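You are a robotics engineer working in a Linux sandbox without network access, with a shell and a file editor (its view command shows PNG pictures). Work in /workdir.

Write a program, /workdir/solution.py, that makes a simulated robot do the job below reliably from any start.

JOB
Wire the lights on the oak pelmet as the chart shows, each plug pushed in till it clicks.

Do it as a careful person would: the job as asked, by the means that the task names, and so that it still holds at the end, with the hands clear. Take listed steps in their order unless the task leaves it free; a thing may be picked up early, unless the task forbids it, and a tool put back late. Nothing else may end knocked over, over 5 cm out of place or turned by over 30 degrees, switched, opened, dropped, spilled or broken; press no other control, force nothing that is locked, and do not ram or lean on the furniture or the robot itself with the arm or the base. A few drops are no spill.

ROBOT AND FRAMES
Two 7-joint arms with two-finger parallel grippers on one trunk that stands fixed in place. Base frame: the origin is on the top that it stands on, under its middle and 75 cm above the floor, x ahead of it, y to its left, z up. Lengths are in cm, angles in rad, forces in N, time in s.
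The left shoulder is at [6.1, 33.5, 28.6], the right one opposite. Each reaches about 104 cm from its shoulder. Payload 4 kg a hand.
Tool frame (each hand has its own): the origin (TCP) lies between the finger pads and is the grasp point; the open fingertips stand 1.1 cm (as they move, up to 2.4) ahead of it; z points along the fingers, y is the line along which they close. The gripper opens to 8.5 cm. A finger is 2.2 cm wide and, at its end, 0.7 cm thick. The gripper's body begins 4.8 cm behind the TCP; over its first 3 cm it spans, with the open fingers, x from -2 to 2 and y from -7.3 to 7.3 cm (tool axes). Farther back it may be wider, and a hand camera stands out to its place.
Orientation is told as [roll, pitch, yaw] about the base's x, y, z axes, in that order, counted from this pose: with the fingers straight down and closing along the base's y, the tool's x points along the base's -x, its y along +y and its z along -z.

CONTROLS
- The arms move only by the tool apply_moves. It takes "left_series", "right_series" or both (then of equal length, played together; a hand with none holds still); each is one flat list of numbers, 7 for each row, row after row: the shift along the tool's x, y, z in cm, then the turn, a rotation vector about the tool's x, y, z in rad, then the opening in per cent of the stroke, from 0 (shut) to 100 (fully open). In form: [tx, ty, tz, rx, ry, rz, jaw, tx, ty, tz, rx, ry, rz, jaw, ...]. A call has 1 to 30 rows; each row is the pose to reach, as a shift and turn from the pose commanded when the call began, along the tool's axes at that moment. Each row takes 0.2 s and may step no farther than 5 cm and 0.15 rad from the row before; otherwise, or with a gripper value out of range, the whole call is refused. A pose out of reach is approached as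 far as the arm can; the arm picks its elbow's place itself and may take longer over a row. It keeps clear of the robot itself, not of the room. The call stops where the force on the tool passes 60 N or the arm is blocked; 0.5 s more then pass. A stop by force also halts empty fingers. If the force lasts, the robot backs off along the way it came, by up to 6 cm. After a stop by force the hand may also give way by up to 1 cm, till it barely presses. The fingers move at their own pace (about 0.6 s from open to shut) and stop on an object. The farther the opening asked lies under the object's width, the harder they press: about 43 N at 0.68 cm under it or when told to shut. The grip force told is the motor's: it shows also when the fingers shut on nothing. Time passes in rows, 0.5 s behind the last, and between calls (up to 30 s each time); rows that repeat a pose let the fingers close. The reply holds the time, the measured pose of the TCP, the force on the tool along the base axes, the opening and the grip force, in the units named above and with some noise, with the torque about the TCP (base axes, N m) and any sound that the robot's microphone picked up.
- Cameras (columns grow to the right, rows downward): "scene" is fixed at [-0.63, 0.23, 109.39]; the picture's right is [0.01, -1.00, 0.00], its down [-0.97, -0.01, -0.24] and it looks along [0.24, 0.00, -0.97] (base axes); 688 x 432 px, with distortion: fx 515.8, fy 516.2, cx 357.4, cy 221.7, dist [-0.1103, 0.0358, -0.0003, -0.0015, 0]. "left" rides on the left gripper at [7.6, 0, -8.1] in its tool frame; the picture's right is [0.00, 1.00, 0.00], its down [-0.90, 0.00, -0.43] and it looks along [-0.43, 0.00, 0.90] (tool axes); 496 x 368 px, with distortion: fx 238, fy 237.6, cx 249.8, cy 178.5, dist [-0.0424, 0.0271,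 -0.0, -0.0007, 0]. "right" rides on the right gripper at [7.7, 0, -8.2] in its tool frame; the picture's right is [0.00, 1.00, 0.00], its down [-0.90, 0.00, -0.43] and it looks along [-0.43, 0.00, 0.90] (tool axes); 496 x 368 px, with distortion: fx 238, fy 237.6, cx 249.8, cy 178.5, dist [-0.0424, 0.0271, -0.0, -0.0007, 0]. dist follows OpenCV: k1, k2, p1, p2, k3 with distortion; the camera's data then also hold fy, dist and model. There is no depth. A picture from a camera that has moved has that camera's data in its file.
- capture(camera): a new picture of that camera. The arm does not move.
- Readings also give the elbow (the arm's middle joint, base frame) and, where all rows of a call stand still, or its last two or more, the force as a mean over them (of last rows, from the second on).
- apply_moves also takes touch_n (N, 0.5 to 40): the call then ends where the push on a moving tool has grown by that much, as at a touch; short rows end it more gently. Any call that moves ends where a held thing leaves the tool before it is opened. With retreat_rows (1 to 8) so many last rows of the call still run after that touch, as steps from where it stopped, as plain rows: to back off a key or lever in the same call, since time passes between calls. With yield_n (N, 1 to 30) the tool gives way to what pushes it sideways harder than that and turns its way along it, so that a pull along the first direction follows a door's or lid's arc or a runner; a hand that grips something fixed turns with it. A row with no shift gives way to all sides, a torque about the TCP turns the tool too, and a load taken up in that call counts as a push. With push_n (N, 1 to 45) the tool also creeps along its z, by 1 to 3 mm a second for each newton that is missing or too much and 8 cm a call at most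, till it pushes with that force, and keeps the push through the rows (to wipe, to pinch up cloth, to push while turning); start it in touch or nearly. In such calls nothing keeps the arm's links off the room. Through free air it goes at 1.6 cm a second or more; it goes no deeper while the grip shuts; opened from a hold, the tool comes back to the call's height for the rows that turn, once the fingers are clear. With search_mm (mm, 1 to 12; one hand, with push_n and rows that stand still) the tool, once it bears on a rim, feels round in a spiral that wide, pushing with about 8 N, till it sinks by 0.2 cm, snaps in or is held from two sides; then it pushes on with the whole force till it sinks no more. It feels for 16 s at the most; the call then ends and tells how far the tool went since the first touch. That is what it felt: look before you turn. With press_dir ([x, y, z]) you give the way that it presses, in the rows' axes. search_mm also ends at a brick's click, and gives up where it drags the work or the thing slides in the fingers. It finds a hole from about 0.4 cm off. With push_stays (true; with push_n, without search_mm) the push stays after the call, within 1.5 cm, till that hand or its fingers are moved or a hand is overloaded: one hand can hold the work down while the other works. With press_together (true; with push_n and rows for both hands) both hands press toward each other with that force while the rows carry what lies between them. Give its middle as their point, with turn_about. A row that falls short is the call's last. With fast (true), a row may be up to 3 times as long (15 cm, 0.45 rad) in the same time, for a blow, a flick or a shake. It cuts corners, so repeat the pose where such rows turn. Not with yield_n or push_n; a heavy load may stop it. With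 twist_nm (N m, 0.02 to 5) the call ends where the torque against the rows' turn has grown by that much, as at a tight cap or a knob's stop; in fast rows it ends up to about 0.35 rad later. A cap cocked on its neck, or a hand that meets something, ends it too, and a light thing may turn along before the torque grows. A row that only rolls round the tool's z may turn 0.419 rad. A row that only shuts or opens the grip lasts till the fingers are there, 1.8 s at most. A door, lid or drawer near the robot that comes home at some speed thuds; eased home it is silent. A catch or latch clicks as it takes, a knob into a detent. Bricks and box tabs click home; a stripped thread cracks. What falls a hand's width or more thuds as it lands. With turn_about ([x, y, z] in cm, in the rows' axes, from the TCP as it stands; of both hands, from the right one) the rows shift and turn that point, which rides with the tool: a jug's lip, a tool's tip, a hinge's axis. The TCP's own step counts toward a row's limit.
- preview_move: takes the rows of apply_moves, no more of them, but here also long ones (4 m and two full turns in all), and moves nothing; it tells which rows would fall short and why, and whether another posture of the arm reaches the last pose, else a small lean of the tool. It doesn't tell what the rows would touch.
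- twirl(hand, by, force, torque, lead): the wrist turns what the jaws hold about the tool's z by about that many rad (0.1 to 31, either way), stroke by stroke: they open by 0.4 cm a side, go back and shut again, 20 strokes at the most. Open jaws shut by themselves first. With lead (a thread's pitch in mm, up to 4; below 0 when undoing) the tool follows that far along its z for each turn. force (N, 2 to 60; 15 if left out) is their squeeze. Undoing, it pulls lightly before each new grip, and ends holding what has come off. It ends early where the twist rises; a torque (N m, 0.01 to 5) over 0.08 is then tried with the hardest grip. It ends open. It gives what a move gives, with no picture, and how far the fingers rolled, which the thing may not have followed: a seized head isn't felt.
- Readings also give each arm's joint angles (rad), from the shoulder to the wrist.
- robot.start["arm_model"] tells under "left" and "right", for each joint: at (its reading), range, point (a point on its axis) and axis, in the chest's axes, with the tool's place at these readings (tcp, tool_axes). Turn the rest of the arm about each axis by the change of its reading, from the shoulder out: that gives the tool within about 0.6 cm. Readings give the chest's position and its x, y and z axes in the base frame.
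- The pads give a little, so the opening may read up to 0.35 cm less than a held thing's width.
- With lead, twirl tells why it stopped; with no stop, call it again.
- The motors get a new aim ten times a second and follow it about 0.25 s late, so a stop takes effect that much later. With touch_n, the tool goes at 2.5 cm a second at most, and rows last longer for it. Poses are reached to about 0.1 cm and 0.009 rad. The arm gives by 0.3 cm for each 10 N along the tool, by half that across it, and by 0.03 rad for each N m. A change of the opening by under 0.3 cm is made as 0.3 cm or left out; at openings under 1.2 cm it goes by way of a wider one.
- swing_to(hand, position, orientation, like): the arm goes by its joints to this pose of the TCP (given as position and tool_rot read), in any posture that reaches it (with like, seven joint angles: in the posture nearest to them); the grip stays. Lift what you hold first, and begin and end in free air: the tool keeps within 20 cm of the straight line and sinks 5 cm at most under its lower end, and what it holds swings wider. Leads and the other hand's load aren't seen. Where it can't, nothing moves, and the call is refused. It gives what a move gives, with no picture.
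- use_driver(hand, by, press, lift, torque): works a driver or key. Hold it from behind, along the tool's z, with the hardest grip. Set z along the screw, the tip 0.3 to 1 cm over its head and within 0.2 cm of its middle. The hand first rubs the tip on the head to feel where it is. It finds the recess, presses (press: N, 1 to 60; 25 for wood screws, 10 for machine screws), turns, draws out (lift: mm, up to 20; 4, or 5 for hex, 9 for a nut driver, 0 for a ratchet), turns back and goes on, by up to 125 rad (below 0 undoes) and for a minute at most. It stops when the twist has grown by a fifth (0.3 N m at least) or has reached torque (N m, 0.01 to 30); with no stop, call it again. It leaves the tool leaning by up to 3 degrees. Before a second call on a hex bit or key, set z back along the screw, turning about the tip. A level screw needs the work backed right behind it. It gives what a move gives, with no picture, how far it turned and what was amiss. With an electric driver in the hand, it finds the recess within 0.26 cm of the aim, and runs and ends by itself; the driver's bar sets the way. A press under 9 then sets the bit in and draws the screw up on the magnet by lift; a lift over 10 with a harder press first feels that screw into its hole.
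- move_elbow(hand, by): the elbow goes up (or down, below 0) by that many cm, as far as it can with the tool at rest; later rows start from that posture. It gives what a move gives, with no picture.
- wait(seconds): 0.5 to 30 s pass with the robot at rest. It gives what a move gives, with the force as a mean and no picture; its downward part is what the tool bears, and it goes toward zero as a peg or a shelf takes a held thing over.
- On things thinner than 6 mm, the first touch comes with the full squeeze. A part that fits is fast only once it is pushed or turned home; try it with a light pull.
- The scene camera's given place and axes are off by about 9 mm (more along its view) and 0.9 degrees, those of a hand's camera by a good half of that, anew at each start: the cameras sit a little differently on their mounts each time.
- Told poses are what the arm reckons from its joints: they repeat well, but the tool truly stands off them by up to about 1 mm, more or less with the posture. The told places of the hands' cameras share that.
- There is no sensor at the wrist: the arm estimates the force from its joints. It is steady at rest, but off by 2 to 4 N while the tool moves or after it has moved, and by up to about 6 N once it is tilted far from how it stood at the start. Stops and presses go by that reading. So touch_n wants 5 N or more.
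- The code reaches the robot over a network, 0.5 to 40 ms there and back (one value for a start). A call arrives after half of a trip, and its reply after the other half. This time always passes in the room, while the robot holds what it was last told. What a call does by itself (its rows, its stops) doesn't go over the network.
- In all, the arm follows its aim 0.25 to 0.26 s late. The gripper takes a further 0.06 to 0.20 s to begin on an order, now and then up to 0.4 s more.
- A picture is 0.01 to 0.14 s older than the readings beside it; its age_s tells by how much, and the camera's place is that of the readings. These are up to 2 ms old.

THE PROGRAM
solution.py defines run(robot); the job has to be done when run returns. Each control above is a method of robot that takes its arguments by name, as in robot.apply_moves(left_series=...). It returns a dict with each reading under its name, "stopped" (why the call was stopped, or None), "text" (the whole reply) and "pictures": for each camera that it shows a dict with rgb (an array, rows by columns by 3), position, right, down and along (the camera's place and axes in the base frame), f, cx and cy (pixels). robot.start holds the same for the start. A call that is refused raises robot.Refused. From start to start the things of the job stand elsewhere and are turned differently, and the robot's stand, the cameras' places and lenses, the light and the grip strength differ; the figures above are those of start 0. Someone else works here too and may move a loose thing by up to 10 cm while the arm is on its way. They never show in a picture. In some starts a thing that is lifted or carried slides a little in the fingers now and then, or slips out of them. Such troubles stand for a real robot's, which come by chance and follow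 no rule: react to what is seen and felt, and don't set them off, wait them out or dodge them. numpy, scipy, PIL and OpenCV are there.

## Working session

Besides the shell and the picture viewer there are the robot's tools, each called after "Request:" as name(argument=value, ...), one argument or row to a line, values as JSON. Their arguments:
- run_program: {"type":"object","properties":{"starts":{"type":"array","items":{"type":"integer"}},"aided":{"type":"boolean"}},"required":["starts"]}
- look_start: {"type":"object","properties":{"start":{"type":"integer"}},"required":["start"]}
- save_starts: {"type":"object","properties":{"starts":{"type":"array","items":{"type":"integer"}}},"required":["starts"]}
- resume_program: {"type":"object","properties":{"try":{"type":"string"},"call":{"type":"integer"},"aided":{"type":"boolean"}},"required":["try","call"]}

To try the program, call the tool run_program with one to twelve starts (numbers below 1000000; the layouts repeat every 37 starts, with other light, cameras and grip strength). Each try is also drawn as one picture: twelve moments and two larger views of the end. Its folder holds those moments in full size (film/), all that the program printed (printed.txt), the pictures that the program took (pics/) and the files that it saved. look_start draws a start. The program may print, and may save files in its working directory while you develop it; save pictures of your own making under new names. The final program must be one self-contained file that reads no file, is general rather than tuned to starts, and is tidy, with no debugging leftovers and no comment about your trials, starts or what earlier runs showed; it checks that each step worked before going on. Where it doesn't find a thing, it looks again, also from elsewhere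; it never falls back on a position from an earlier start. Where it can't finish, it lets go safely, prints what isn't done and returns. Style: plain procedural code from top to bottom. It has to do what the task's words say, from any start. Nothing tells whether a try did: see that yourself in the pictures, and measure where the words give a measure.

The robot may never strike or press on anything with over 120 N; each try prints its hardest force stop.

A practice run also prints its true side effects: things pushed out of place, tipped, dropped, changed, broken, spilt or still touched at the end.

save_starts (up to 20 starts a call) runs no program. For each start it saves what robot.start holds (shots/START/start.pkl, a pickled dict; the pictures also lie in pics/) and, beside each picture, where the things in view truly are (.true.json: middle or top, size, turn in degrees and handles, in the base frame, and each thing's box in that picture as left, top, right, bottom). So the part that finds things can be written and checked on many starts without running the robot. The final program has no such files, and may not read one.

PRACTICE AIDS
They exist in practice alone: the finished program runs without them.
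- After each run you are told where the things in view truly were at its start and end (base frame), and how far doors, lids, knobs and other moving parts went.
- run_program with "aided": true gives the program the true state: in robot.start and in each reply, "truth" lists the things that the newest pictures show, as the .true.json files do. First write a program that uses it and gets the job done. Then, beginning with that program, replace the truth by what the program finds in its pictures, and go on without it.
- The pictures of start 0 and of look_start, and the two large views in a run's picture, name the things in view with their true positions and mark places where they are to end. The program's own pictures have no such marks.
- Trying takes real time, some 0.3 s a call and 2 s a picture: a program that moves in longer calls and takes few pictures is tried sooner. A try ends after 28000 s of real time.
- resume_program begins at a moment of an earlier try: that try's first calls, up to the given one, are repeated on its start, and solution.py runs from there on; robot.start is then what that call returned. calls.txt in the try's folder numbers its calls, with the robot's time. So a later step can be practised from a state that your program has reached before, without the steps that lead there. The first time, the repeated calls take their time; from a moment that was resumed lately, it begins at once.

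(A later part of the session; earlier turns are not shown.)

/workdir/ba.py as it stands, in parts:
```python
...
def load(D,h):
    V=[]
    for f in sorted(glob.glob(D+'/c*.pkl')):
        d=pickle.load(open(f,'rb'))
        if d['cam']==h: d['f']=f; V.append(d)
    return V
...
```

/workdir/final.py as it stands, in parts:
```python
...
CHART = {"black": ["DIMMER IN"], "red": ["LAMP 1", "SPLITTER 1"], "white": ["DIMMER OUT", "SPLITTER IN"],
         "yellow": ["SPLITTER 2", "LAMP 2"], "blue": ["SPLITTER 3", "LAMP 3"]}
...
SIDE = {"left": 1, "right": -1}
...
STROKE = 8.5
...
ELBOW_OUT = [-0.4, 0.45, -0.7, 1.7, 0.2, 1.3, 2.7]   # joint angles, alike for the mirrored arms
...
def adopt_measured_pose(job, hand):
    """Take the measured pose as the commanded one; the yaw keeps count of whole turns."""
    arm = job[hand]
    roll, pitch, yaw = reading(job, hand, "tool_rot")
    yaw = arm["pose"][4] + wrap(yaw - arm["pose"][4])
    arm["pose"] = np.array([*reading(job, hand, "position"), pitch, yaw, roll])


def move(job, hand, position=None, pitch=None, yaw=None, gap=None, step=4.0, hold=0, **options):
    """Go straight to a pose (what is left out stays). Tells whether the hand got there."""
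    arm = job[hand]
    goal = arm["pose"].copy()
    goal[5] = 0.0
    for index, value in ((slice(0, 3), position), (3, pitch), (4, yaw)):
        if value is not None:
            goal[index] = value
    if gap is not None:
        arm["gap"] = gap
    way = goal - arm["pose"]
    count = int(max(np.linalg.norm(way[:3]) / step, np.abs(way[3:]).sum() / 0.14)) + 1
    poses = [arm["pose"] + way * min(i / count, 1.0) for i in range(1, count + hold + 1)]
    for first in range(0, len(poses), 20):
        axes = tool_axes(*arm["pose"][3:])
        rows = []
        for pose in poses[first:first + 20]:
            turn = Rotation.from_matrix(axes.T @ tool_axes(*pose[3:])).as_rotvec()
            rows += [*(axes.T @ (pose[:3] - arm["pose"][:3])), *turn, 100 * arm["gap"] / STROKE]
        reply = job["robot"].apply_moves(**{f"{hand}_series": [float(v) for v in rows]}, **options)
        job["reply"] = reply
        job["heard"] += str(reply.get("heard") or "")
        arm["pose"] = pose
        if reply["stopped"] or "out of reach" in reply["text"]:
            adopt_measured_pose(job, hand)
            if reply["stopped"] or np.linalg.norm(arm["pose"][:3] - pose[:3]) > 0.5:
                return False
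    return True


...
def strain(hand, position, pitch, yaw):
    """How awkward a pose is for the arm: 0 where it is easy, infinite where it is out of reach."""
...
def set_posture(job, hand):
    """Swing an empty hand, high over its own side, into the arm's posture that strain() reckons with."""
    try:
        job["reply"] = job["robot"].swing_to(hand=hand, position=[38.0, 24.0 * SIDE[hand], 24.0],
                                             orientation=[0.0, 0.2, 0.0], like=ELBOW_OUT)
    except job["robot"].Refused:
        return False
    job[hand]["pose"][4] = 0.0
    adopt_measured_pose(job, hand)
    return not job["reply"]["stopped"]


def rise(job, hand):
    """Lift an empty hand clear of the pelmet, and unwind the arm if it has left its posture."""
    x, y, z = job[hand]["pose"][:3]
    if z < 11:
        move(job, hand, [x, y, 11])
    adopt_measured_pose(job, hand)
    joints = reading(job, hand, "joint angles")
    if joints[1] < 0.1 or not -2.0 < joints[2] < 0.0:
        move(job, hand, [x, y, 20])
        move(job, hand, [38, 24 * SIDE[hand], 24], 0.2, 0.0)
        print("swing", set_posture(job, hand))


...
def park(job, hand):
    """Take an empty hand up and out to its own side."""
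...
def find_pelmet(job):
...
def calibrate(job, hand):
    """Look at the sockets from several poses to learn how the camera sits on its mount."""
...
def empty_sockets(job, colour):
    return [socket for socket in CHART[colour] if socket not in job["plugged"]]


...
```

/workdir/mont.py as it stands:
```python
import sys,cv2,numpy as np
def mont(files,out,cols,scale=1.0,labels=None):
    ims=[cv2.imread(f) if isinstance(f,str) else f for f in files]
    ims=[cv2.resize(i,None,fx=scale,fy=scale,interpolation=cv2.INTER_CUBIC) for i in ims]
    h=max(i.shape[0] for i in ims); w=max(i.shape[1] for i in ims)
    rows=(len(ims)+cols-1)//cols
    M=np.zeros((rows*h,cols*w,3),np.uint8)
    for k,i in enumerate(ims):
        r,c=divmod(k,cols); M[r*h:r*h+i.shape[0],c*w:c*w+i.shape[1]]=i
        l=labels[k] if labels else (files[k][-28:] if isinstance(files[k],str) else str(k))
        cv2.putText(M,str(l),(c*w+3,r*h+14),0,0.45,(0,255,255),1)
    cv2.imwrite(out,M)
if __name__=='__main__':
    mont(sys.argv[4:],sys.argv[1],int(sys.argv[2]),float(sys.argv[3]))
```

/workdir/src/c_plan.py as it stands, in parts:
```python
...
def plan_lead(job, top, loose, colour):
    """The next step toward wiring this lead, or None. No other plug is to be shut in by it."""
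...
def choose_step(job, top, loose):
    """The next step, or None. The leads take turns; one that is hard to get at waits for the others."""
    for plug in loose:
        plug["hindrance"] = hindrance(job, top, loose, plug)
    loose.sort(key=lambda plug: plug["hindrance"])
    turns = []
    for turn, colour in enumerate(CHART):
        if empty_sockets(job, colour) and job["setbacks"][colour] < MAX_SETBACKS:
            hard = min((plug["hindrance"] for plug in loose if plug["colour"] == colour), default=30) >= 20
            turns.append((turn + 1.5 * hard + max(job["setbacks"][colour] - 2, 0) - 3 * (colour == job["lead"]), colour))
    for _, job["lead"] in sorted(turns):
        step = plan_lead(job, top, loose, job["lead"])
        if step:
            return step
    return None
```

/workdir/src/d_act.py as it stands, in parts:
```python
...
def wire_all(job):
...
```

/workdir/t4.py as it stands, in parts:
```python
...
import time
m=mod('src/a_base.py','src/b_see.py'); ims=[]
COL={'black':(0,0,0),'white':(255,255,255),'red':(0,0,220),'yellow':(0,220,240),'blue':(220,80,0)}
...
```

```bash
cd /workdir; cat src/d_act.py; cat src/dev.py
```

```text
# ---------------------------------------------------------------- handling a plug

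def carry(job, grip, centre, yaw, lift, tilt=0.0, **options):
    """Move the hand so that the plug in it, or to be in it, comes to this pose."""
    position = tcp_for(grip, centre, yaw, lift, tilt)
    return move(job, grip["hand"], position, grip["pitch"] + tilt * np.cos(grip["flip"]), yaw + grip["flip"], **options)


def holding(job, grip):
    return abs(reading(job, grip["hand"], "finger_gap") - grip["width"]) < 0.23


def let_go(job, hand):
    move(job, hand, gap=2.3)
    shift(job, hand, [0, 0, 5], step=2.5)


def look_closely(job, plug, grip):
    """Find the plug again from above its left and its right, which also shows its height and tilt.

    Gives a top view of it, or None where it isn't there any more.
    """
    hand, yaw = grip["hand"], plug["yaw"] + grip["skew"]
    left = heading(yaw + np.pi / 2)
    over = plug["centre"] + (7.6 * np.cos(grip["pitch"]) - 10.4 * np.sin(grip["pitch"])) * heading(yaw + grip["flip"])
    if job[hand]["pose"][2] > 14:
        carry(job, grip, over, yaw, 11.0, gap=STROKE)
    centres, turns, slants = [], [], []
    for aside in (4.5, -4.5):
        carry(job, grip, over + aside * left, yaw, 6.5, gap=STROKE, hold=2)
        view = look(job, hand)
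        top = top_view(job, [view], plug["centre"] - 8, (16, 16), 14)
        near = top["seen"] & (np.linalg.norm(top["points"] - plug["centre"], axis=-1) < 3.0)
        for found in find_plugs(top, plug["colour"], 1, near, 180):
            eye = camera_pose(view)[0]
            if abs(wrap(found["yaw"] - plug["yaw"])) < 0.8:
                centres.append(found["centre"])
                turns.append(wrap(found["yaw"] - plug["yaw"]))
                slants.append((eye[:2] - found["centre"]) @ left / (eye[2] - PLUG_Z))
    if len(centres) < 2:
        return None
    spread = max(slants[0] - slants[1], 0.3)
    seeming_height = (centres[1] - centres[0]) @ left / spread
    raised = seeming_height - (0.5 if plug["colour"] == "white" else 0.2)   # the lit top shows best
    tilt = np.arctan((turns[0] - turns[1]) / spread) + 0.07
    plug["centre"] = np.mean(centres, axis=0) + seeming_height * np.mean(slants) * left
    plug["yaw"] += np.mean(turns)
    plug["raised"], plug["tilt"] = raised * (raised > 0.22), np.clip(tilt, -0.55, 0.6) * (abs(tilt) > 0.15)
    return top


def pick(job, loose, plug, grip):
    """Grip a plug after a close look, or its cable if it has an overhang. Tells whether the hand holds it."""
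    hand, raised, tilt = grip["hand"], 0.0, 0.0
    call_in(job, hand)
    if "overhang" in plug:
        grip["clearance"], grip["width"] = 0.05, 0.35
        carry(job, grip, plug["centre"], plug["yaw"] + grip["skew"], 11.0)
    else:
        top = look_closely(job, plug, grip)
        if top is None:
            print("unseen")
            return False
        raised, tilt = plug["raised"], plug["tilt"]
        if raised or tilt: print(f"(r{raised:.1f} t{tilt:.1f})")
        grip["clearance"] = max(0.52 - raised, 0.2) if clutter(top, loose, plug)[1] > 0.03 else 0.2
        grip["pitch"] = np.clip(grip["pitch"], -tilt * np.cos(grip["flip"]), 0.75 - tilt * np.cos(grip["flip"]))
    yaw = plug["yaw"] + grip["skew"]
    if not carry(job, grip, plug["centre"], yaw, raised + 4, tilt, gap=2.4 + 3 * abs(grip["skew"]), hold=3):
        print("unreached")
        return False
    adopt_measured_pose(job, hand)
    carry(job, grip, plug["centre"], yaw, raised, tilt, step=0.5, touch_n=7)
    if reading(job, hand, "position")[2] > tcp_for(grip, plug["centre"], yaw, raised + 0.35, tilt)[2]:
        shift(job, hand, [0, 0, 4])
        print("high")
        return False
    move(job, hand, gap=0.0)
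    if not holding(job, grip):
        print("gap", reading(job, hand, "finger_gap"))
        let_go(job, hand)
        return False
    return True


def follow(job, plug, grip, route):
    """Lift the plug and carry it along a route. Stops where its lead catches or it leaves the fingers."""
    for pose in [(plug["centre"], plug["yaw"] + grip["skew"], min(route[0][2], 5.5))] + route:
        carry(job, grip, *pose, touch_n=9)
        if job["reply"]["stopped"] or not holding(job, grip):
            return False
    return True


def lay_down(job, grip):
    """Lower what the hand holds onto the bench, clear of the pelmet and its plugs, and let go. Gives the place."""
    hand = grip["hand"]
    x, y, z, _, yaw, _ = job[hand]["pose"]
    offset = tcp_for(grip, np.zeros(2), yaw - grip["flip"], 0.05)
    place = np.array([min(x - offset[0], job["pelmet"][0] - 7.5), y - offset[1]])
    for aside in (0.0, 1.2, -1.2):
        if not beside_sockets(job, job["plugged"], place + [0, aside], 4.0):
            place[1] += aside
            break
    if holding(job, grip):
        move(job, hand, [*(place + offset[:2]), z], touch_n=9)
        move(job, hand, [*job[hand]["pose"][:2], offset[2]], step=0.5, touch_n=6)
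    let_go(job, hand)
    return place


def push_in(job, grip, socket):
    """Push the plug along x in short steps. Tells "home" at the click, "off" if the pin is on the face, else "stuck"."""
    hand = grip["hand"]
    x, y, z = job[hand]["pose"][:3]
    seated = tcp_for(grip, socket_place(job, socket)[:2] + [SEATED_X, 0.0], 0.0, 0.0)[0]
    rest = reading(job, hand, "contact_force")[0]
    for depth in np.arange(-0.9, 3.2, 0.4):
        heard, before = len(job["heard"]), x
        moved = move(job, hand, [seated + depth, y, z], step=0.4)
        x, push = reading(job, hand, "position")[0], rest - reading(job, hand, "contact_force")[0]
        if "snap" in job["heard"][heard:] or "click" in job["heard"][heard:]:
            move(job, hand, [x + 0.1, y, z])
            return "home"
        if push > 11 and x < seated - (0.6 if x - before < 0.06 else 0.9):
            return "off"
        if not moved or push > 42 or x > seated + 0.7:
            break
    return "stuck"


def insert(job, grip, socket):
    """Put the held plug into a socket, trying a little to each side if the pin misses the hole."""
    hand, place = grip["hand"], socket_place(job, socket)[:2]
    if not carry(job, grip, place - [3.4, 0], 0.0, SOCKET_Z - PLUG_Z, step=0.5, touch_n=8):
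        return False
    adopt_measured_pose(job, hand)
    if abs(reading(job, hand, "finger_gap") - 1.4) > 0.05: print("rolled")
    for aside, up in ((0, 0), (0, -0.4), (0, 0.4), (0.35, 0), (-0.35, 0)):
        carry(job, grip, place + [-3.1, aside], 0.0, SOCKET_Z - PLUG_Z + up)
        start = job[hand]["pose"][:3].copy()
        result = push_in(job, grip, socket)
        if result == "home":
            return True
        print(result)
        move(job, hand, start, step=0.6)
        if result == "stuck" or not holding(job, grip):
            return False
    return False


def sticking_out(job, hand, socket):
    """How far a close picture shows the socket's plug to be short of home; None if it shows no plug."""
    colour = next(colour for colour, sockets in CHART.items() if socket in sockets)
    place = socket_place(job, socket)[:2]
    for z in (12.0, 15.0):
        go_to_lookout(job, hand, SOCKET_Y[socket], z=z)
        top = top_view(job, [look(job, hand)], place - [12, 7], (12, 14), 14, SOCKET_Z + PLUG_Z)
        near = np.all(abs(top["points"] - place + [1.9, 0]) < [1.2, 0.5], axis=-1)
        for found in find_plugs(top, colour, 1, near):
            if abs(found["yaw"]) < 0.3:
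                return place[0] + SEATED_X - found["centre"][0]
    return None


def check_socket(job, hand, socket):
    """Look whether the socket's plug is home, press it home if it sticks out, and keep the tally."""
    call_in(job, hand)
    short = sticking_out(job, hand, socket)
    if short is not None and short > 0.48:
        print(f"short{short:.1f}")
        plug = {"colour": None, "centre": socket_place(job, socket)[:2] + [SEATED_X - short, 0], "yaw": 0.0}
        grip = choose_grip(job, plug, [(plug["centre"], 0.0, SOCKET_Z - PLUG_Z, 0.0)], hands=(hand,))
        if grip and carry(job, grip, plug["centre"], 0.0, 7.0, gap=2.3, hold=3):
            if carry(job, grip, plug["centre"], 0.0, SOCKET_Z - PLUG_Z, step=0.5, touch_n=7):
                move(job, hand, gap=0.0)
                if holding(job, grip) and push_in(job, grip, socket) != "home":
                    carry(job, grip, plug["centre"] - [2.5, 0], 0.0, SOCKET_Z - PLUG_Z, step=0.5)
                    lay_down(job, grip)
            let_go(job, hand)
        short = sticking_out(job, hand, socket)
    job["plugged"].discard(socket)
    if short is not None and short <= 0.48:
        job["plugged"].add(socket)
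    else:
        print("empty", socket)


def take_step(job, loose, step):
    """Carry out a step; tells whether the plug was taken. One that won't go in is laid down and gripped anew."""
    plug, grip, route, socket = (step[key] for key in ("plug", "grip", "route", "socket"))
    hand = grip["hand"]
    for attempt in range(3):
        if not pick(job, loose, plug, grip):
            return attempt > 0
        arrived = follow(job, plug, grip, route)
        if not arrived: print("caught")
        if not (arrived and socket):
            lay_down(job, grip)
            return arrived
        if insert(job, grip, socket):
            let_go(job, hand)
            break
        plug["centre"], plug["yaw"], route = lay_down(job, grip), 0.0, route_to(job, socket)
        grip = choose_grip(job, plug, route, hands=(hand,)) or grip
    check_socket(job, hand, socket)
    return True


# ---------------------------------------------------------------- the job

def check_all(job):
    """Look again at every socket that has had its plug."""
    job["heard"] = ""
    for socket in sorted(job["plugged"], key=SOCKET_Y.get):
        check_socket(job, "left" if socket_place(job, socket)[1] > 0 else "right", socket)


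def wire_all(job):
    lookouts = [-2.0, -7.0, 2.0]
    for _ in range(MAX_STEPS):
        if "pop" in job["heard"] or len(job["plugged"]) == len(SOCKET_Y):
            if "pop" in job["heard"]: print("POP")
            check_all(job)
        if len(job["plugged"]) == len(SOCKET_Y):
            return
        for x in lookouts:
            top, loose = survey(job, x)
            if all(any(plug["colour"] == colour for plug in loose) for colour in CHART if empty_sockets(job, colour)):
                break
            print("again")
        step = choose_step(job, top, loose)
        if step is None:
            return
        plug, hand = step["plug"], step["grip"]["hand"]
        taken = take_step(job, loose, step)
        if not taken:
            job["misses"].append((plug["colour"], plug["centre"], hand))
        if step["socket"] not in job["plugged"]:
            job["setbacks"][plug["colour"]] += 1
        s = step["socket"]; print(s[0] + s.split()[1] if s else plug["colour"] + (" cable" if "overhang" in plug else " aside"), hand[0] + "^" * (len(step["route"]) > 1) + "!" * (not taken))


def run(robot):
    job = {"robot": robot, "reply": robot.start, "heard": "", "plugged": set(), "misses": [], "lead": None,
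           "setbacks": dict.fromkeys(CHART, 0)}
    for hand in SIDE:
        job[hand] = {"pose": np.zeros(6), "gap": STROKE, "parked": False, "mount": np.zeros(6)}
        adopt_measured_pose(job, hand)
    for hand in [hand for hand in SIDE if not set_posture(job, hand)]:
        print("swing", hand, set_posture(job, hand))
    if not (find_pelmet(job) and calibrate(job, "right") and calibrate(job, "left")):
        print("Not done: the pelmet's sockets were not found, so nothing is wired.")
        return
    wire_all(job)
    for hand in SIDE:
        park(job, hand)
    print("left:", set(SOCKET_Y) - job["plugged"])

import pickle as _pk
class _Proxy:
    def __init__(s,r):
        s.r=r; s.start=r.start; s.Refused=r.Refused; s.f=open('log.pkl','wb'); _pk.dump(('start',{},r.start),s.f)
    def __getattr__(s,name):
        def f(**kw):
            out=getattr(s.r,name)(**kw); _pk.dump((name,kw,out),s.f); s.f.flush(); return out
        return f
_run=run
def run(robot):
    import builtins
    L=[]
    globals()['print']=lambda *a: L.append(' '.join(str(x) for x in a).strip())
    try: _run(_Proxy(robot))
    finally: builtins.print('; '.join(L))
```

```bash
cd /workdir; ls shots | wc -l; ls shots/0 shots/0/pics; cat lay.py | head -30; python3 - <<'E'
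import json,glob
f=sorted(glob.glob('shots/0/pics/*scene*.true.json'))[0]
d=json.load(open(f))
print(type(d))
for t in (d if isinstance(d,list) else d.get('things',d)): print(t)
E
```

```text
40
shots/0:
pics
start.pkl

shots/0/pics:
000_left.json
000_left.png
000_left.true.json
000_right.json
000_right.png
000_right.true.json
000_scene.json
000_scene.png
000_scene.true.json
import json,glob,numpy as np,cv2
from mont import mont
COL={'black':(0,0,0),'white':(255,255,255),'red':(0,0,220),'yellow':(0,220,240),'blue':(220,80,0)}
SOCK={'black':[29.3],'white':[25.7,6.1],'red':[12.5,2.7],'yellow':[-0.7,-10.5],'blue':[-4.1,-32.5]}
def layout(s):
    T={}
    for f in glob.glob(f'shots/{s}/pics/*.true.json'):
        for t in json.load(open(f))['things']: T[(t['name'],tuple(t['centre']))]=t
    T=list(T.values())
    e=[c for t in T if t['name']=='black lead' for c in t['corners'] if c[2]>3]
    off=np.array([e[0][0]+0.3-34.4,e[0][1]-37.5]) if e else None
    return T,off
if __name__=='__main__':
  ims=[];lab=[]
  for s in range(37):
    T,off=layout(s)
    k=4.4; im=np.full((int(32*k),int(88*k),3),(130,160,190),np.uint8)
    o=off if off is not None else np.zeros(2)
    px=lambda p:(int((45-(p[1]-o[1]))*k),int((37-(p[0]-o[0]))*k))
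    for c,ys in SOCK.items():
        for y in ys: cv2.circle(im,px([34.4+o[0],y+o[1]]),3,COL[c],-1)
    cv2.circle(im,px([5,0]),8,(60,60,60),-1)
    for sy in (33,-33): cv2.circle(im,px([6,sy]),8,(200,200,200),-1)
    for t in T:
        c=t['name'].split()[0]
        if t['name'].endswith('plug'):
            a=np.radians(t['yaw']+90); d=np.array([np.cos(a),np.sin(a)]); p=np.array(t['centre'][:2])
            cv2.line(im,px(p-2*d),px(p+1.3*d),COL[c],5); cv2.line(im,px(p),px(p+2.5*d),COL[c],1)
        if t['name'].endswith('lead') and c in COL:
            cv2.polylines(im,[np.array([px(p) for p in t['corners']])],True,COL[c],1)
<class 'dict'>
{'name': 'black lead', 'centre': [23.4, 36.2, 0.7], 'corners': [[17.9, 32.6, 0.2], [34.1, 37.5, 3.1], [34.1, 37.5, 3.1], [18.9, 38.4, 0.2]], 'top_z': 3.2, 'box': [173, 182, 209, 261]}
{'name': 'black plug', 'centre': [25.3, 31.5, 0.7], 'size': [1.4, 1.3, 4.6], 'yaw': -87.0, 'tilt': 90, 'foot_top_z': [0.0, 1.3], 'box': [205, 212, 212, 233]}
{'name': 'red lead', 'centre': [11.2, 22.9, 0.3], 'corners': [[8.0, 20.4, 0.2], [16.6, 18.6, 0.7], [17.1, 26.6, 0.7], [7.9, 25.6, 0.2]], 'top_z': 0.7, 'box': [225, 261, 266, 309]}
{'name': 'red plug', 'centre': [19.2, 26.5, 0.7], 'size': [1.4, 1.3, 4.6], 'yaw': -93.0, 'tilt': 90, 'foot_top_z': [0.0, 1.3], 'box': [225, 239, 234, 261]}
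{'name': 'red plug', 'centre': [18.7, 18.5, 0.7], 'size': [1.4, 1.3, 4.6], 'yaw': -93.0, 'tilt': 90, 'foot_top_z': [0.0, 1.3], 'box': [263, 242, 270, 263]}
{'name': 'white lead', 'centre': [11.4, -2.1, 0.3], 'corners': [[8.3, -8.0, 0.2], [16.3, -10.9, 0.7], [19.6, 3.7, 0.7], [9.9, 3.5, 0.2]], 'top_z': 0.7, 'box': [328, 249, 405, 308]}
{'name': 'white plug', 'centre': [21.6, 3.3, 0.7], 'size': [1.4, 1.3, 4.6], 'yaw': -103.0, 'tilt': 90, 'foot_top_z': [0.0, 1.3], 'box': [334, 229, 342, 250]}
{'name': 'white plug', 'centre': [18.4, -11.4, 0.7], 'size': [1.4, 1.3, 4.6], 'yaw': -103.0, 'tilt': 89, 'foot_top_z': [0.0, 1.3], 'box': [401, 244, 410, 265]}
{'name': 'blue lead', 'centre': [21.1, -11.4, 0.3], 'corners': [[18.9, -8.1, 0.2], [16.9, -16.9, 0.2], [28.2, -17.5, 0.7], [28.2, -0.5, 0.7]], 'top_z': 0.7, 'box': [355, 210, 442, 268]}
{'name': 'blue plug', 'centre': [30.4, -0.5, 0.7], 'size': [1.4, 1.3, 4.6], 'yaw': -90.0, 'tilt': 90, 'foot_top_z': [0.0, 1.3], 'box': [352, 190, 358, 210]}
{'name': 'blue plug', 'centre': [30.3, -17.5, 0.7], 'size': [1.4, 1.3, 4.6], 'yaw': -90.0, 'tilt': 90, 'foot_top_z': [0.0, 1.3], 'box': [429, 190, 436, 211]}
{'name': 'yellow lead', 'centre': [18.1, -31.1, 0.3], 'corners': [[14.7, -33.8, 0.2], [23.5, -35.4, 0.7], [23.9, -27.4, 0.7], [15.9, -27.8, 0.2]], 'top_z': 0.7, 'box': [477, 230, 516, 276]}
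{'name': 'yellow plug', 'centre': [26.0, -27.5, 0.7], 'size': [1.4, 1.3, 4.6], 'yaw': -93.0, 'tilt': 90, 'foot_top_z': [0.0, 1.3], 'box': [475, 209, 482, 230]}
{'name': 'yellow plug', 'centre': [25.6, -35.5, 0.7], 'size': [1.4, 1.3, 4.6], 'yaw': -93.0, 'tilt': 90, 'foot_top_z': [0.0, 1.3], 'box': [511, 211, 518, 232]}
{'name': 'wiring chart', 'centre': [54.0, 29.2, 12.1], 'size': [36.0, 17.1, 24.3], 'yaw': -89.0, 'tilt': 0, 'foot_top_z': [0.0, 24.3], 'box': [117, 19, 305, 139]}
{'name': 'sealant gun', 'centre': [67.5, -9.0, 12.6], 'size': [39.0, 15.1, 5.2], 'yaw': -180.0, 'tilt': 0, 'foot_top_z': [10.0, 15.2], 'handles': [[80.8, -6.5, 12.0]], 'box': [404, -13, 431, 103]}
```

View /workdir/start0/pics/000_scene.png

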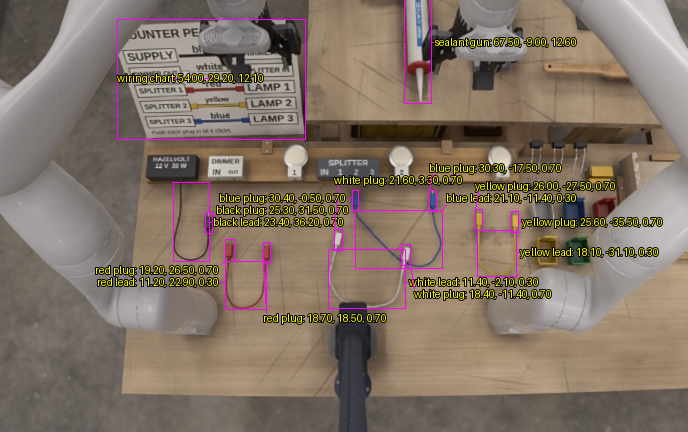

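```bash
cd /workdir; python3 - <<'E'
import json,glob,cv2,numpy as np
ims=[]
for s in range(40):
    d=json.load(open(f'shots/{s}/pics/000_scene.true.json'))
    c=[t for t in d['things'] if t['name']=='wiring chart']
    im=cv2.imread(f'shots/{s}/pics/000_scene.png')
    if not c: print(s,'no chart'); continue
    l,t,r,b=c[0]['box']; t=max(t,0); l=max(l,0)
    x=cv2.resize(im[t:b,l:r],(230,150),interpolation=cv2.INTER_CUBIC)
    cv2.putText(x,str(s),(2,14),0,0.5,(0,0,255),2)
    ims.append(x)
while len(ims)%8: ims.append(ims[0]*0)
cv2.imwrite('v/charts.png',np.vstack([np.hstack(ims[i:i+8]) for i in range(0,len(ims),8)]))
E
```

```text
1 no chart
10 no chart
16 no chart
19 no chart
20 no chart
24 no chart
28 no chart
29 no chart
30 no chart
31 no chart
32 no chart
35 no chart
37 no chart
```

View /workdir/v/charts.png

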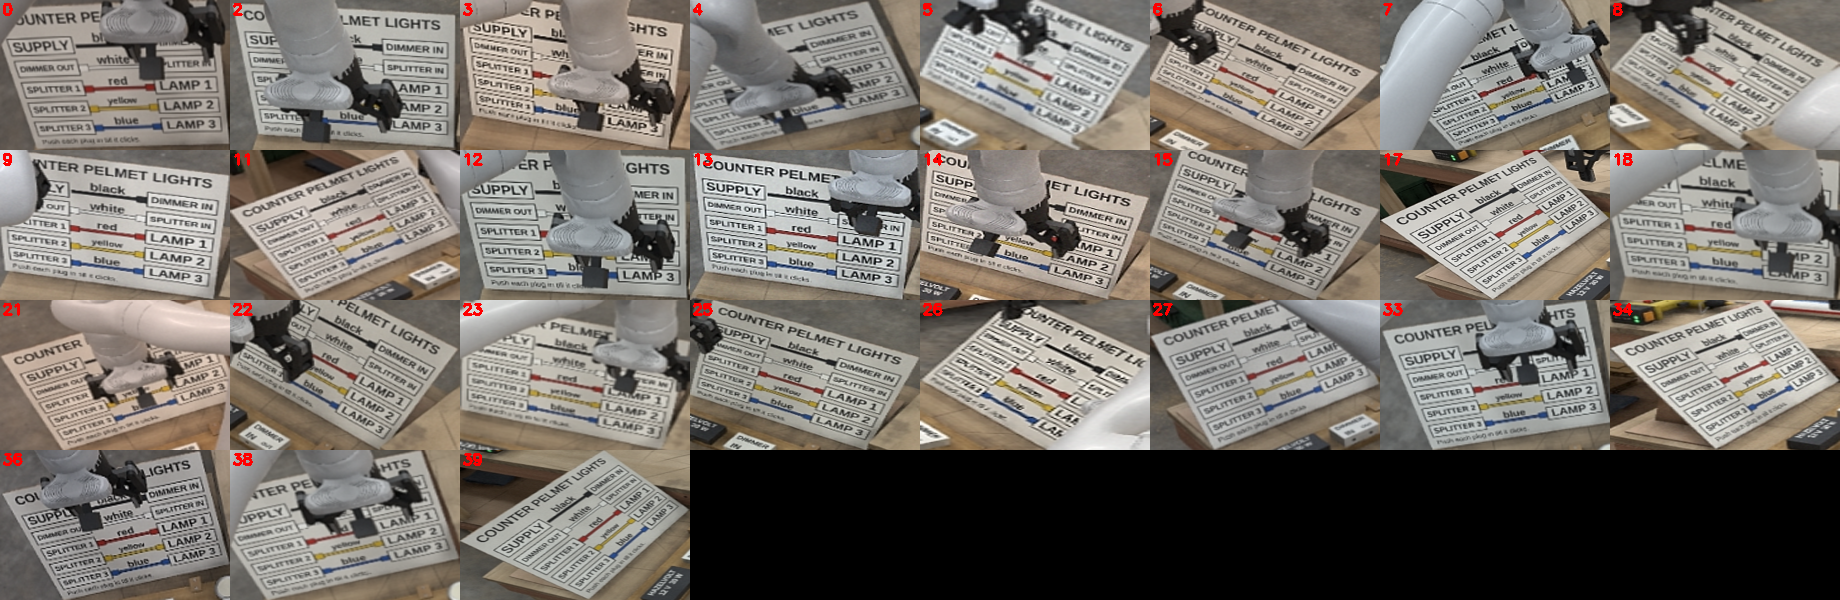

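```bash
cd /workdir; ls runs; ls runs/014* | head -20; python3 - <<'E'
import json,glob,cv2,numpy as np
ims=[]
for s in [1,10,16,19,20,24,28,29,30,31,32,35,37]:
    im=cv2.imread(f'shots/{s}/pics/000_scene.png')
    x=cv2.resize(im[0:200,0:400],(460,230),interpolation=cv2.INTER_CUBIC)
    cv2.putText(x,str(s),(2,14),0,0.5,(0,0,255),2)
    ims.append(x)
while len(ims)%4: ims.append(ims[0]*0)
cv2.imwrite('v/charts2.png',np.vstack([np.hstack(ims[i:i+4]) for i in range(0,len(ims),4)]))
E
```

```text
003_start0
004_start0
005_start0
006_start0
007_start0
007_start1
007_start2
008_start10
008_start11
008_start12
008_start3
008_start6
008_start9
009_start0
009_start11
009_start2
010_start0
010_start10
010_start19
010_start2
010_start5
010_start7
011_start10
011_start19
011_start21
011_start23
011_start3
011_start30
012_start11
012_start19
012_start22
012_start23
012_start35
012_start6
013_start11
013_start13
013_start14
013_start19
013_start4
013_start5
013_start7
013_start9
014_start11
014_start16
014_start17
014_start18
014_start22
014_start23
014_start24
014_start27
014_start28
014_start4
runs/014_start11:
calls.txt
film
film.png
log.pkl
pics
printed.txt
solution.py

runs/014_start16:
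calls.txt
film
film.png
log.pkl
pics
printed.txt
solution.py

runs/014_start17:
calls.txt
```

View /workdir/v/charts2.png

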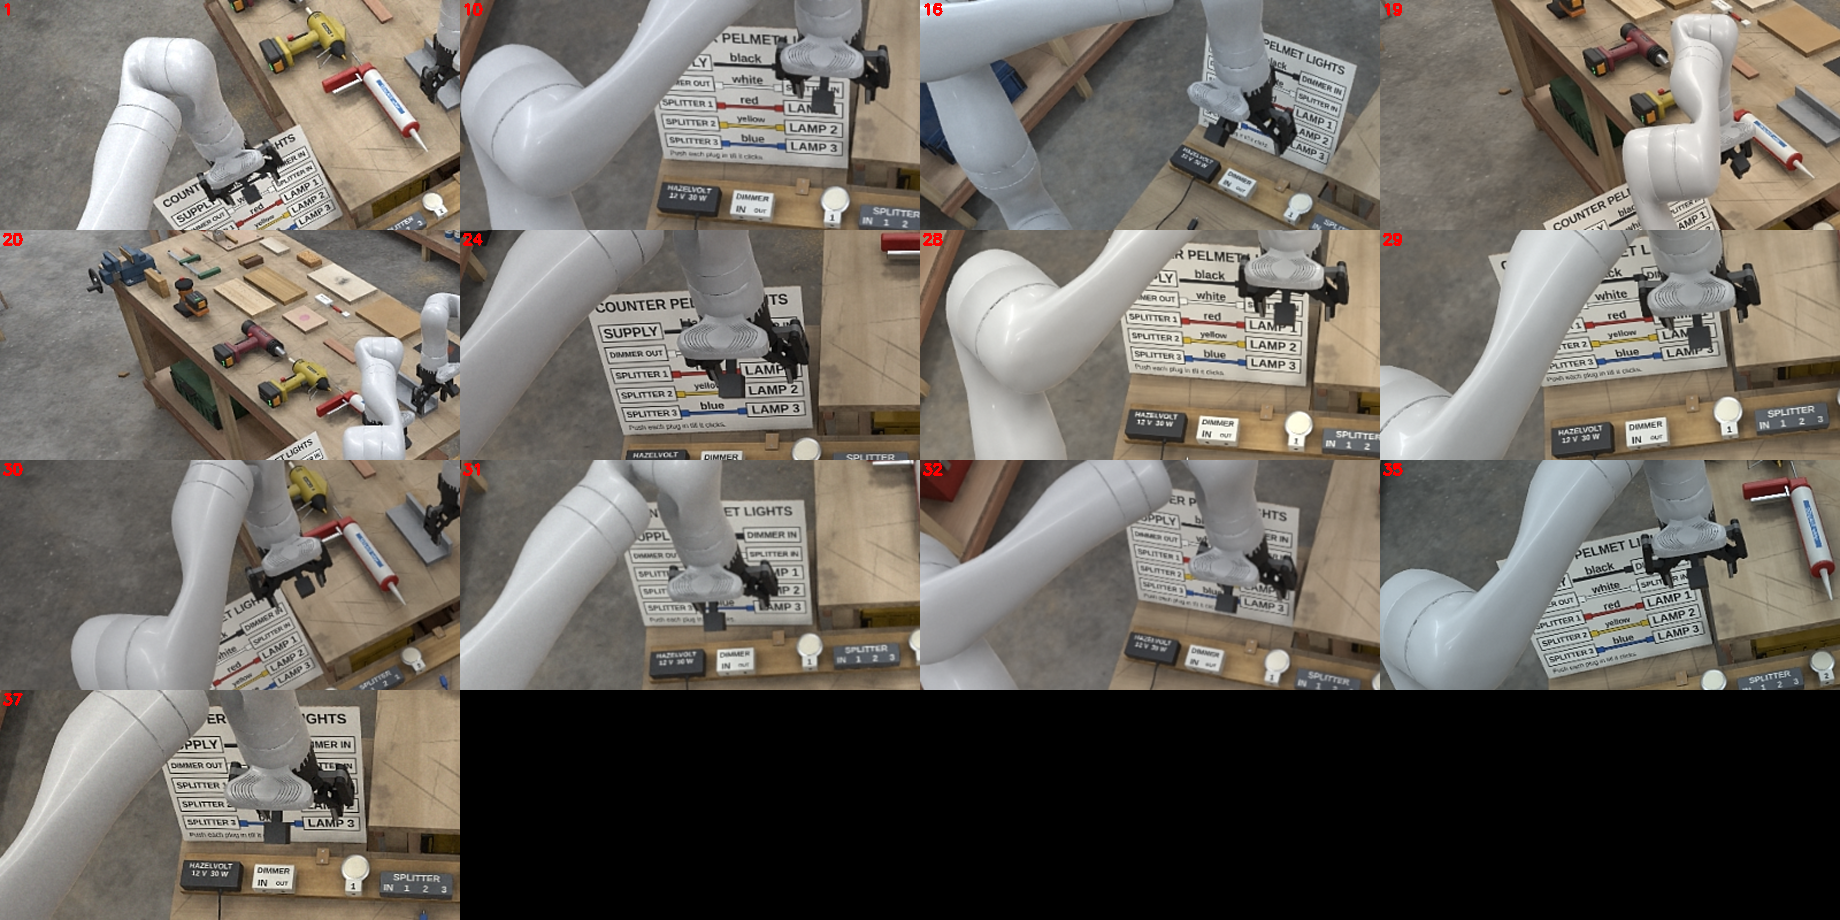

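```bash
cd /workdir; cp -r src src_014; python3 - <<'E'
import re
def sub(f,a,b):
    s=open(f).read(); assert s.count(a)==1,(f,a,s.count(a)); open(f,'w').write(s.replace(a,b))
A,B,C,D='src/a_base.py','src/b_see.py','src/c_plan.py','src/d_act.py'
sub(A,'''        print("swing", set_posture(job, hand))
''','''        set_posture(job, hand)
        print("swing")  # DBG
''')
sub(A,'''    """Swing an empty hand, high over its own side, into the arm's posture that strain() reckons with."""
    try:
        job["reply"] = job["robot"].swing_to(hand=hand, position=[38.0, 24.0 * SIDE[hand], 24.0],
                                             orientation=[0.0, 0.2, 0.0], like=ELBOW_OUT)
    except job["robot"].Refused:
        return False
''','''    """Swing an empty hand, high over its own side, into the arm's posture that strain() reckons with."""
    try:
        job["reply"] = job["robot"].swing_to(hand=hand, position=[38.0, 24.0 * SIDE[hand], 24.0],
                                             orientation=[0.0, 0.2, 0.0], like=ELBOW_OUT)
    except job["robot"].Refused:
        return False
''')
sub(C,'''            turns.append((turn + 1.5 * hard + max(job["setbacks"][colour] - 2, 0) - 3 * (colour == job["lead"]), colour))
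    for _, job["lead"] in sorted(turns):
        step = plan_lead(job, top, loose, job["lead"])
        if step:
            return step
''','''            delay = 1.5 * hard + max(job["setbacks"][colour] - 2, 0) - 3 * (colour == job["lead"])
            turns.append((turn + delay, colour))
    for _, colour in sorted(turns):
        step = plan_lead(job, top, loose, colour)
        if step:
            job["lead"] = colour
            return step
''')
s=open(D).read()
out=[]
for l in s.split('\n'):
    if 'print(' in l and 'Not done' not in l and '"swing"' not in l and '"left:"' not in l: l+='  # DBG'
    out.append(l)
open(D,'w').write('\n'.join(out))
sub(D,'''        job["plugged"].add(socket)
    else:
        print("empty", socket)  # DBG
''','''        job["plugged"].add(socket)
    if socket not in job["plugged"]: print("empty", socket)  # DBG
''')
sub(D,'''    plug["raised"], plug["tilt"] = raised * (raised > 0.22), np.clip(tilt, -0.55, 0.6) * (abs(tilt) > 0.15)
''','''    plug["tilt"] = np.clip(tilt, -0.55, 0.6) if abs(tilt) > 0.15 else 0.0
    plug["raised"] = raised if raised > (0.22 if plug["tilt"] else 0.35) else 0.0
''')
i=open(D).read().index('def run(robot):')
s=open(D).read()[:i]+'''def get_ready(job):
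    """Bring both arms into their posture, find the pelmet and learn how the hands' cameras sit."""
    for hand in SIDE:
        job[hand] = {"pose": np.zeros(6), "gap": STROKE, "parked": False, "mount": np.zeros(6)}
        adopt_measured_pose(job, hand)
    refused = [hand for hand in SIDE if not set_posture(job, hand)]
    for hand in refused:   # the other arm is out of the way by now
        set_posture(job, hand)
        print("swing", hand)  # DBG
    return find_pelmet(job) and calibrate(job, "right") and calibrate(job, "left")


def run(robot):
    job = {"robot": robot, "reply": robot.start, "heard": "", "plugged": set(), "misses": [], "lead": None,
           "setbacks": dict.fromkeys(CHART, 0)}
    if not get_ready(job):
        print("Not done: the pelmet's sockets were not found, so nothing is wired.")
        return
    wire_all(job)
    for hand in SIDE:
        park(job, hand)
    missing = [f"the {colour} plug is not in {socket}" for colour in CHART for socket in empty_sockets(job, colour)]
    print(f"Not done: {'; '.join(missing)}." if missing else "Done: all nine plugs are seen to be home.")
'''
open(D,'w').write(s)
E
cat > mk.sh <<'E'
#!/bin/bash
cd /workdir; cat src/a_base.py src/b_see.py src/c_plan.py src/d_act.py > dbg.py
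grep -v '# DBG$' dbg.py > final.py
if [ "$1" = final ]; then cp final.py solution.py; else cat dbg.py src/dev.py > solution.py; fi
mkdir -p vers; cp dbg.py vers/$(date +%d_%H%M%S).py; python3 -c "import solution, final"
E
./mk.sh; grep -n 'print' final.py; awk 'length>120{print FILENAME": "FNR": "length}' final.py; grep -n "import final\|from final" *.py | head -20
```

```text
1042:        print("Not done: the pelmet's sockets were not found, so nothing is wired.")
1048:    print(f"Not done: {'; '.join(missing)}." if missing else "Done: all nine plugs are seen to be home.")
final.py: 905: 121
```

```bash
cd /workdir; python3 - <<'E'
def sub(f,a,b):
    s=open(f).read(); assert s.count(a)==1,(f,a,s.count(a)); open(f,'w').write(s.replace(a,b))
A,B,C,D='src/a_base.py','src/b_see.py','src/c_plan.py','src/d_act.py'
sub(A,'''        reply = job["robot"].apply_moves(**{f"{hand}_series": [float(v) for v in rows]}, **options)
''','''        try:
            reply = job["robot"].apply_moves(**{f"{hand}_series": [float(v) for v in rows]}, **options)
        except job["robot"].Refused:
            print("REFUSED")  # DBG
            return False
''')
sub(D,'''    """Push the plug along x in short steps. Tells "home" at the click, "off" if the pin is on the face, else "stuck"."""''',
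'''    """Push the plug in by short steps. Tells "home" at the click, "off" if the pin is on the face, else "stuck"."""''')
E
./mk.sh; awk 'length>120{print FILENAME": "FNR": "length}' final.py
```

```text
(no output)
```

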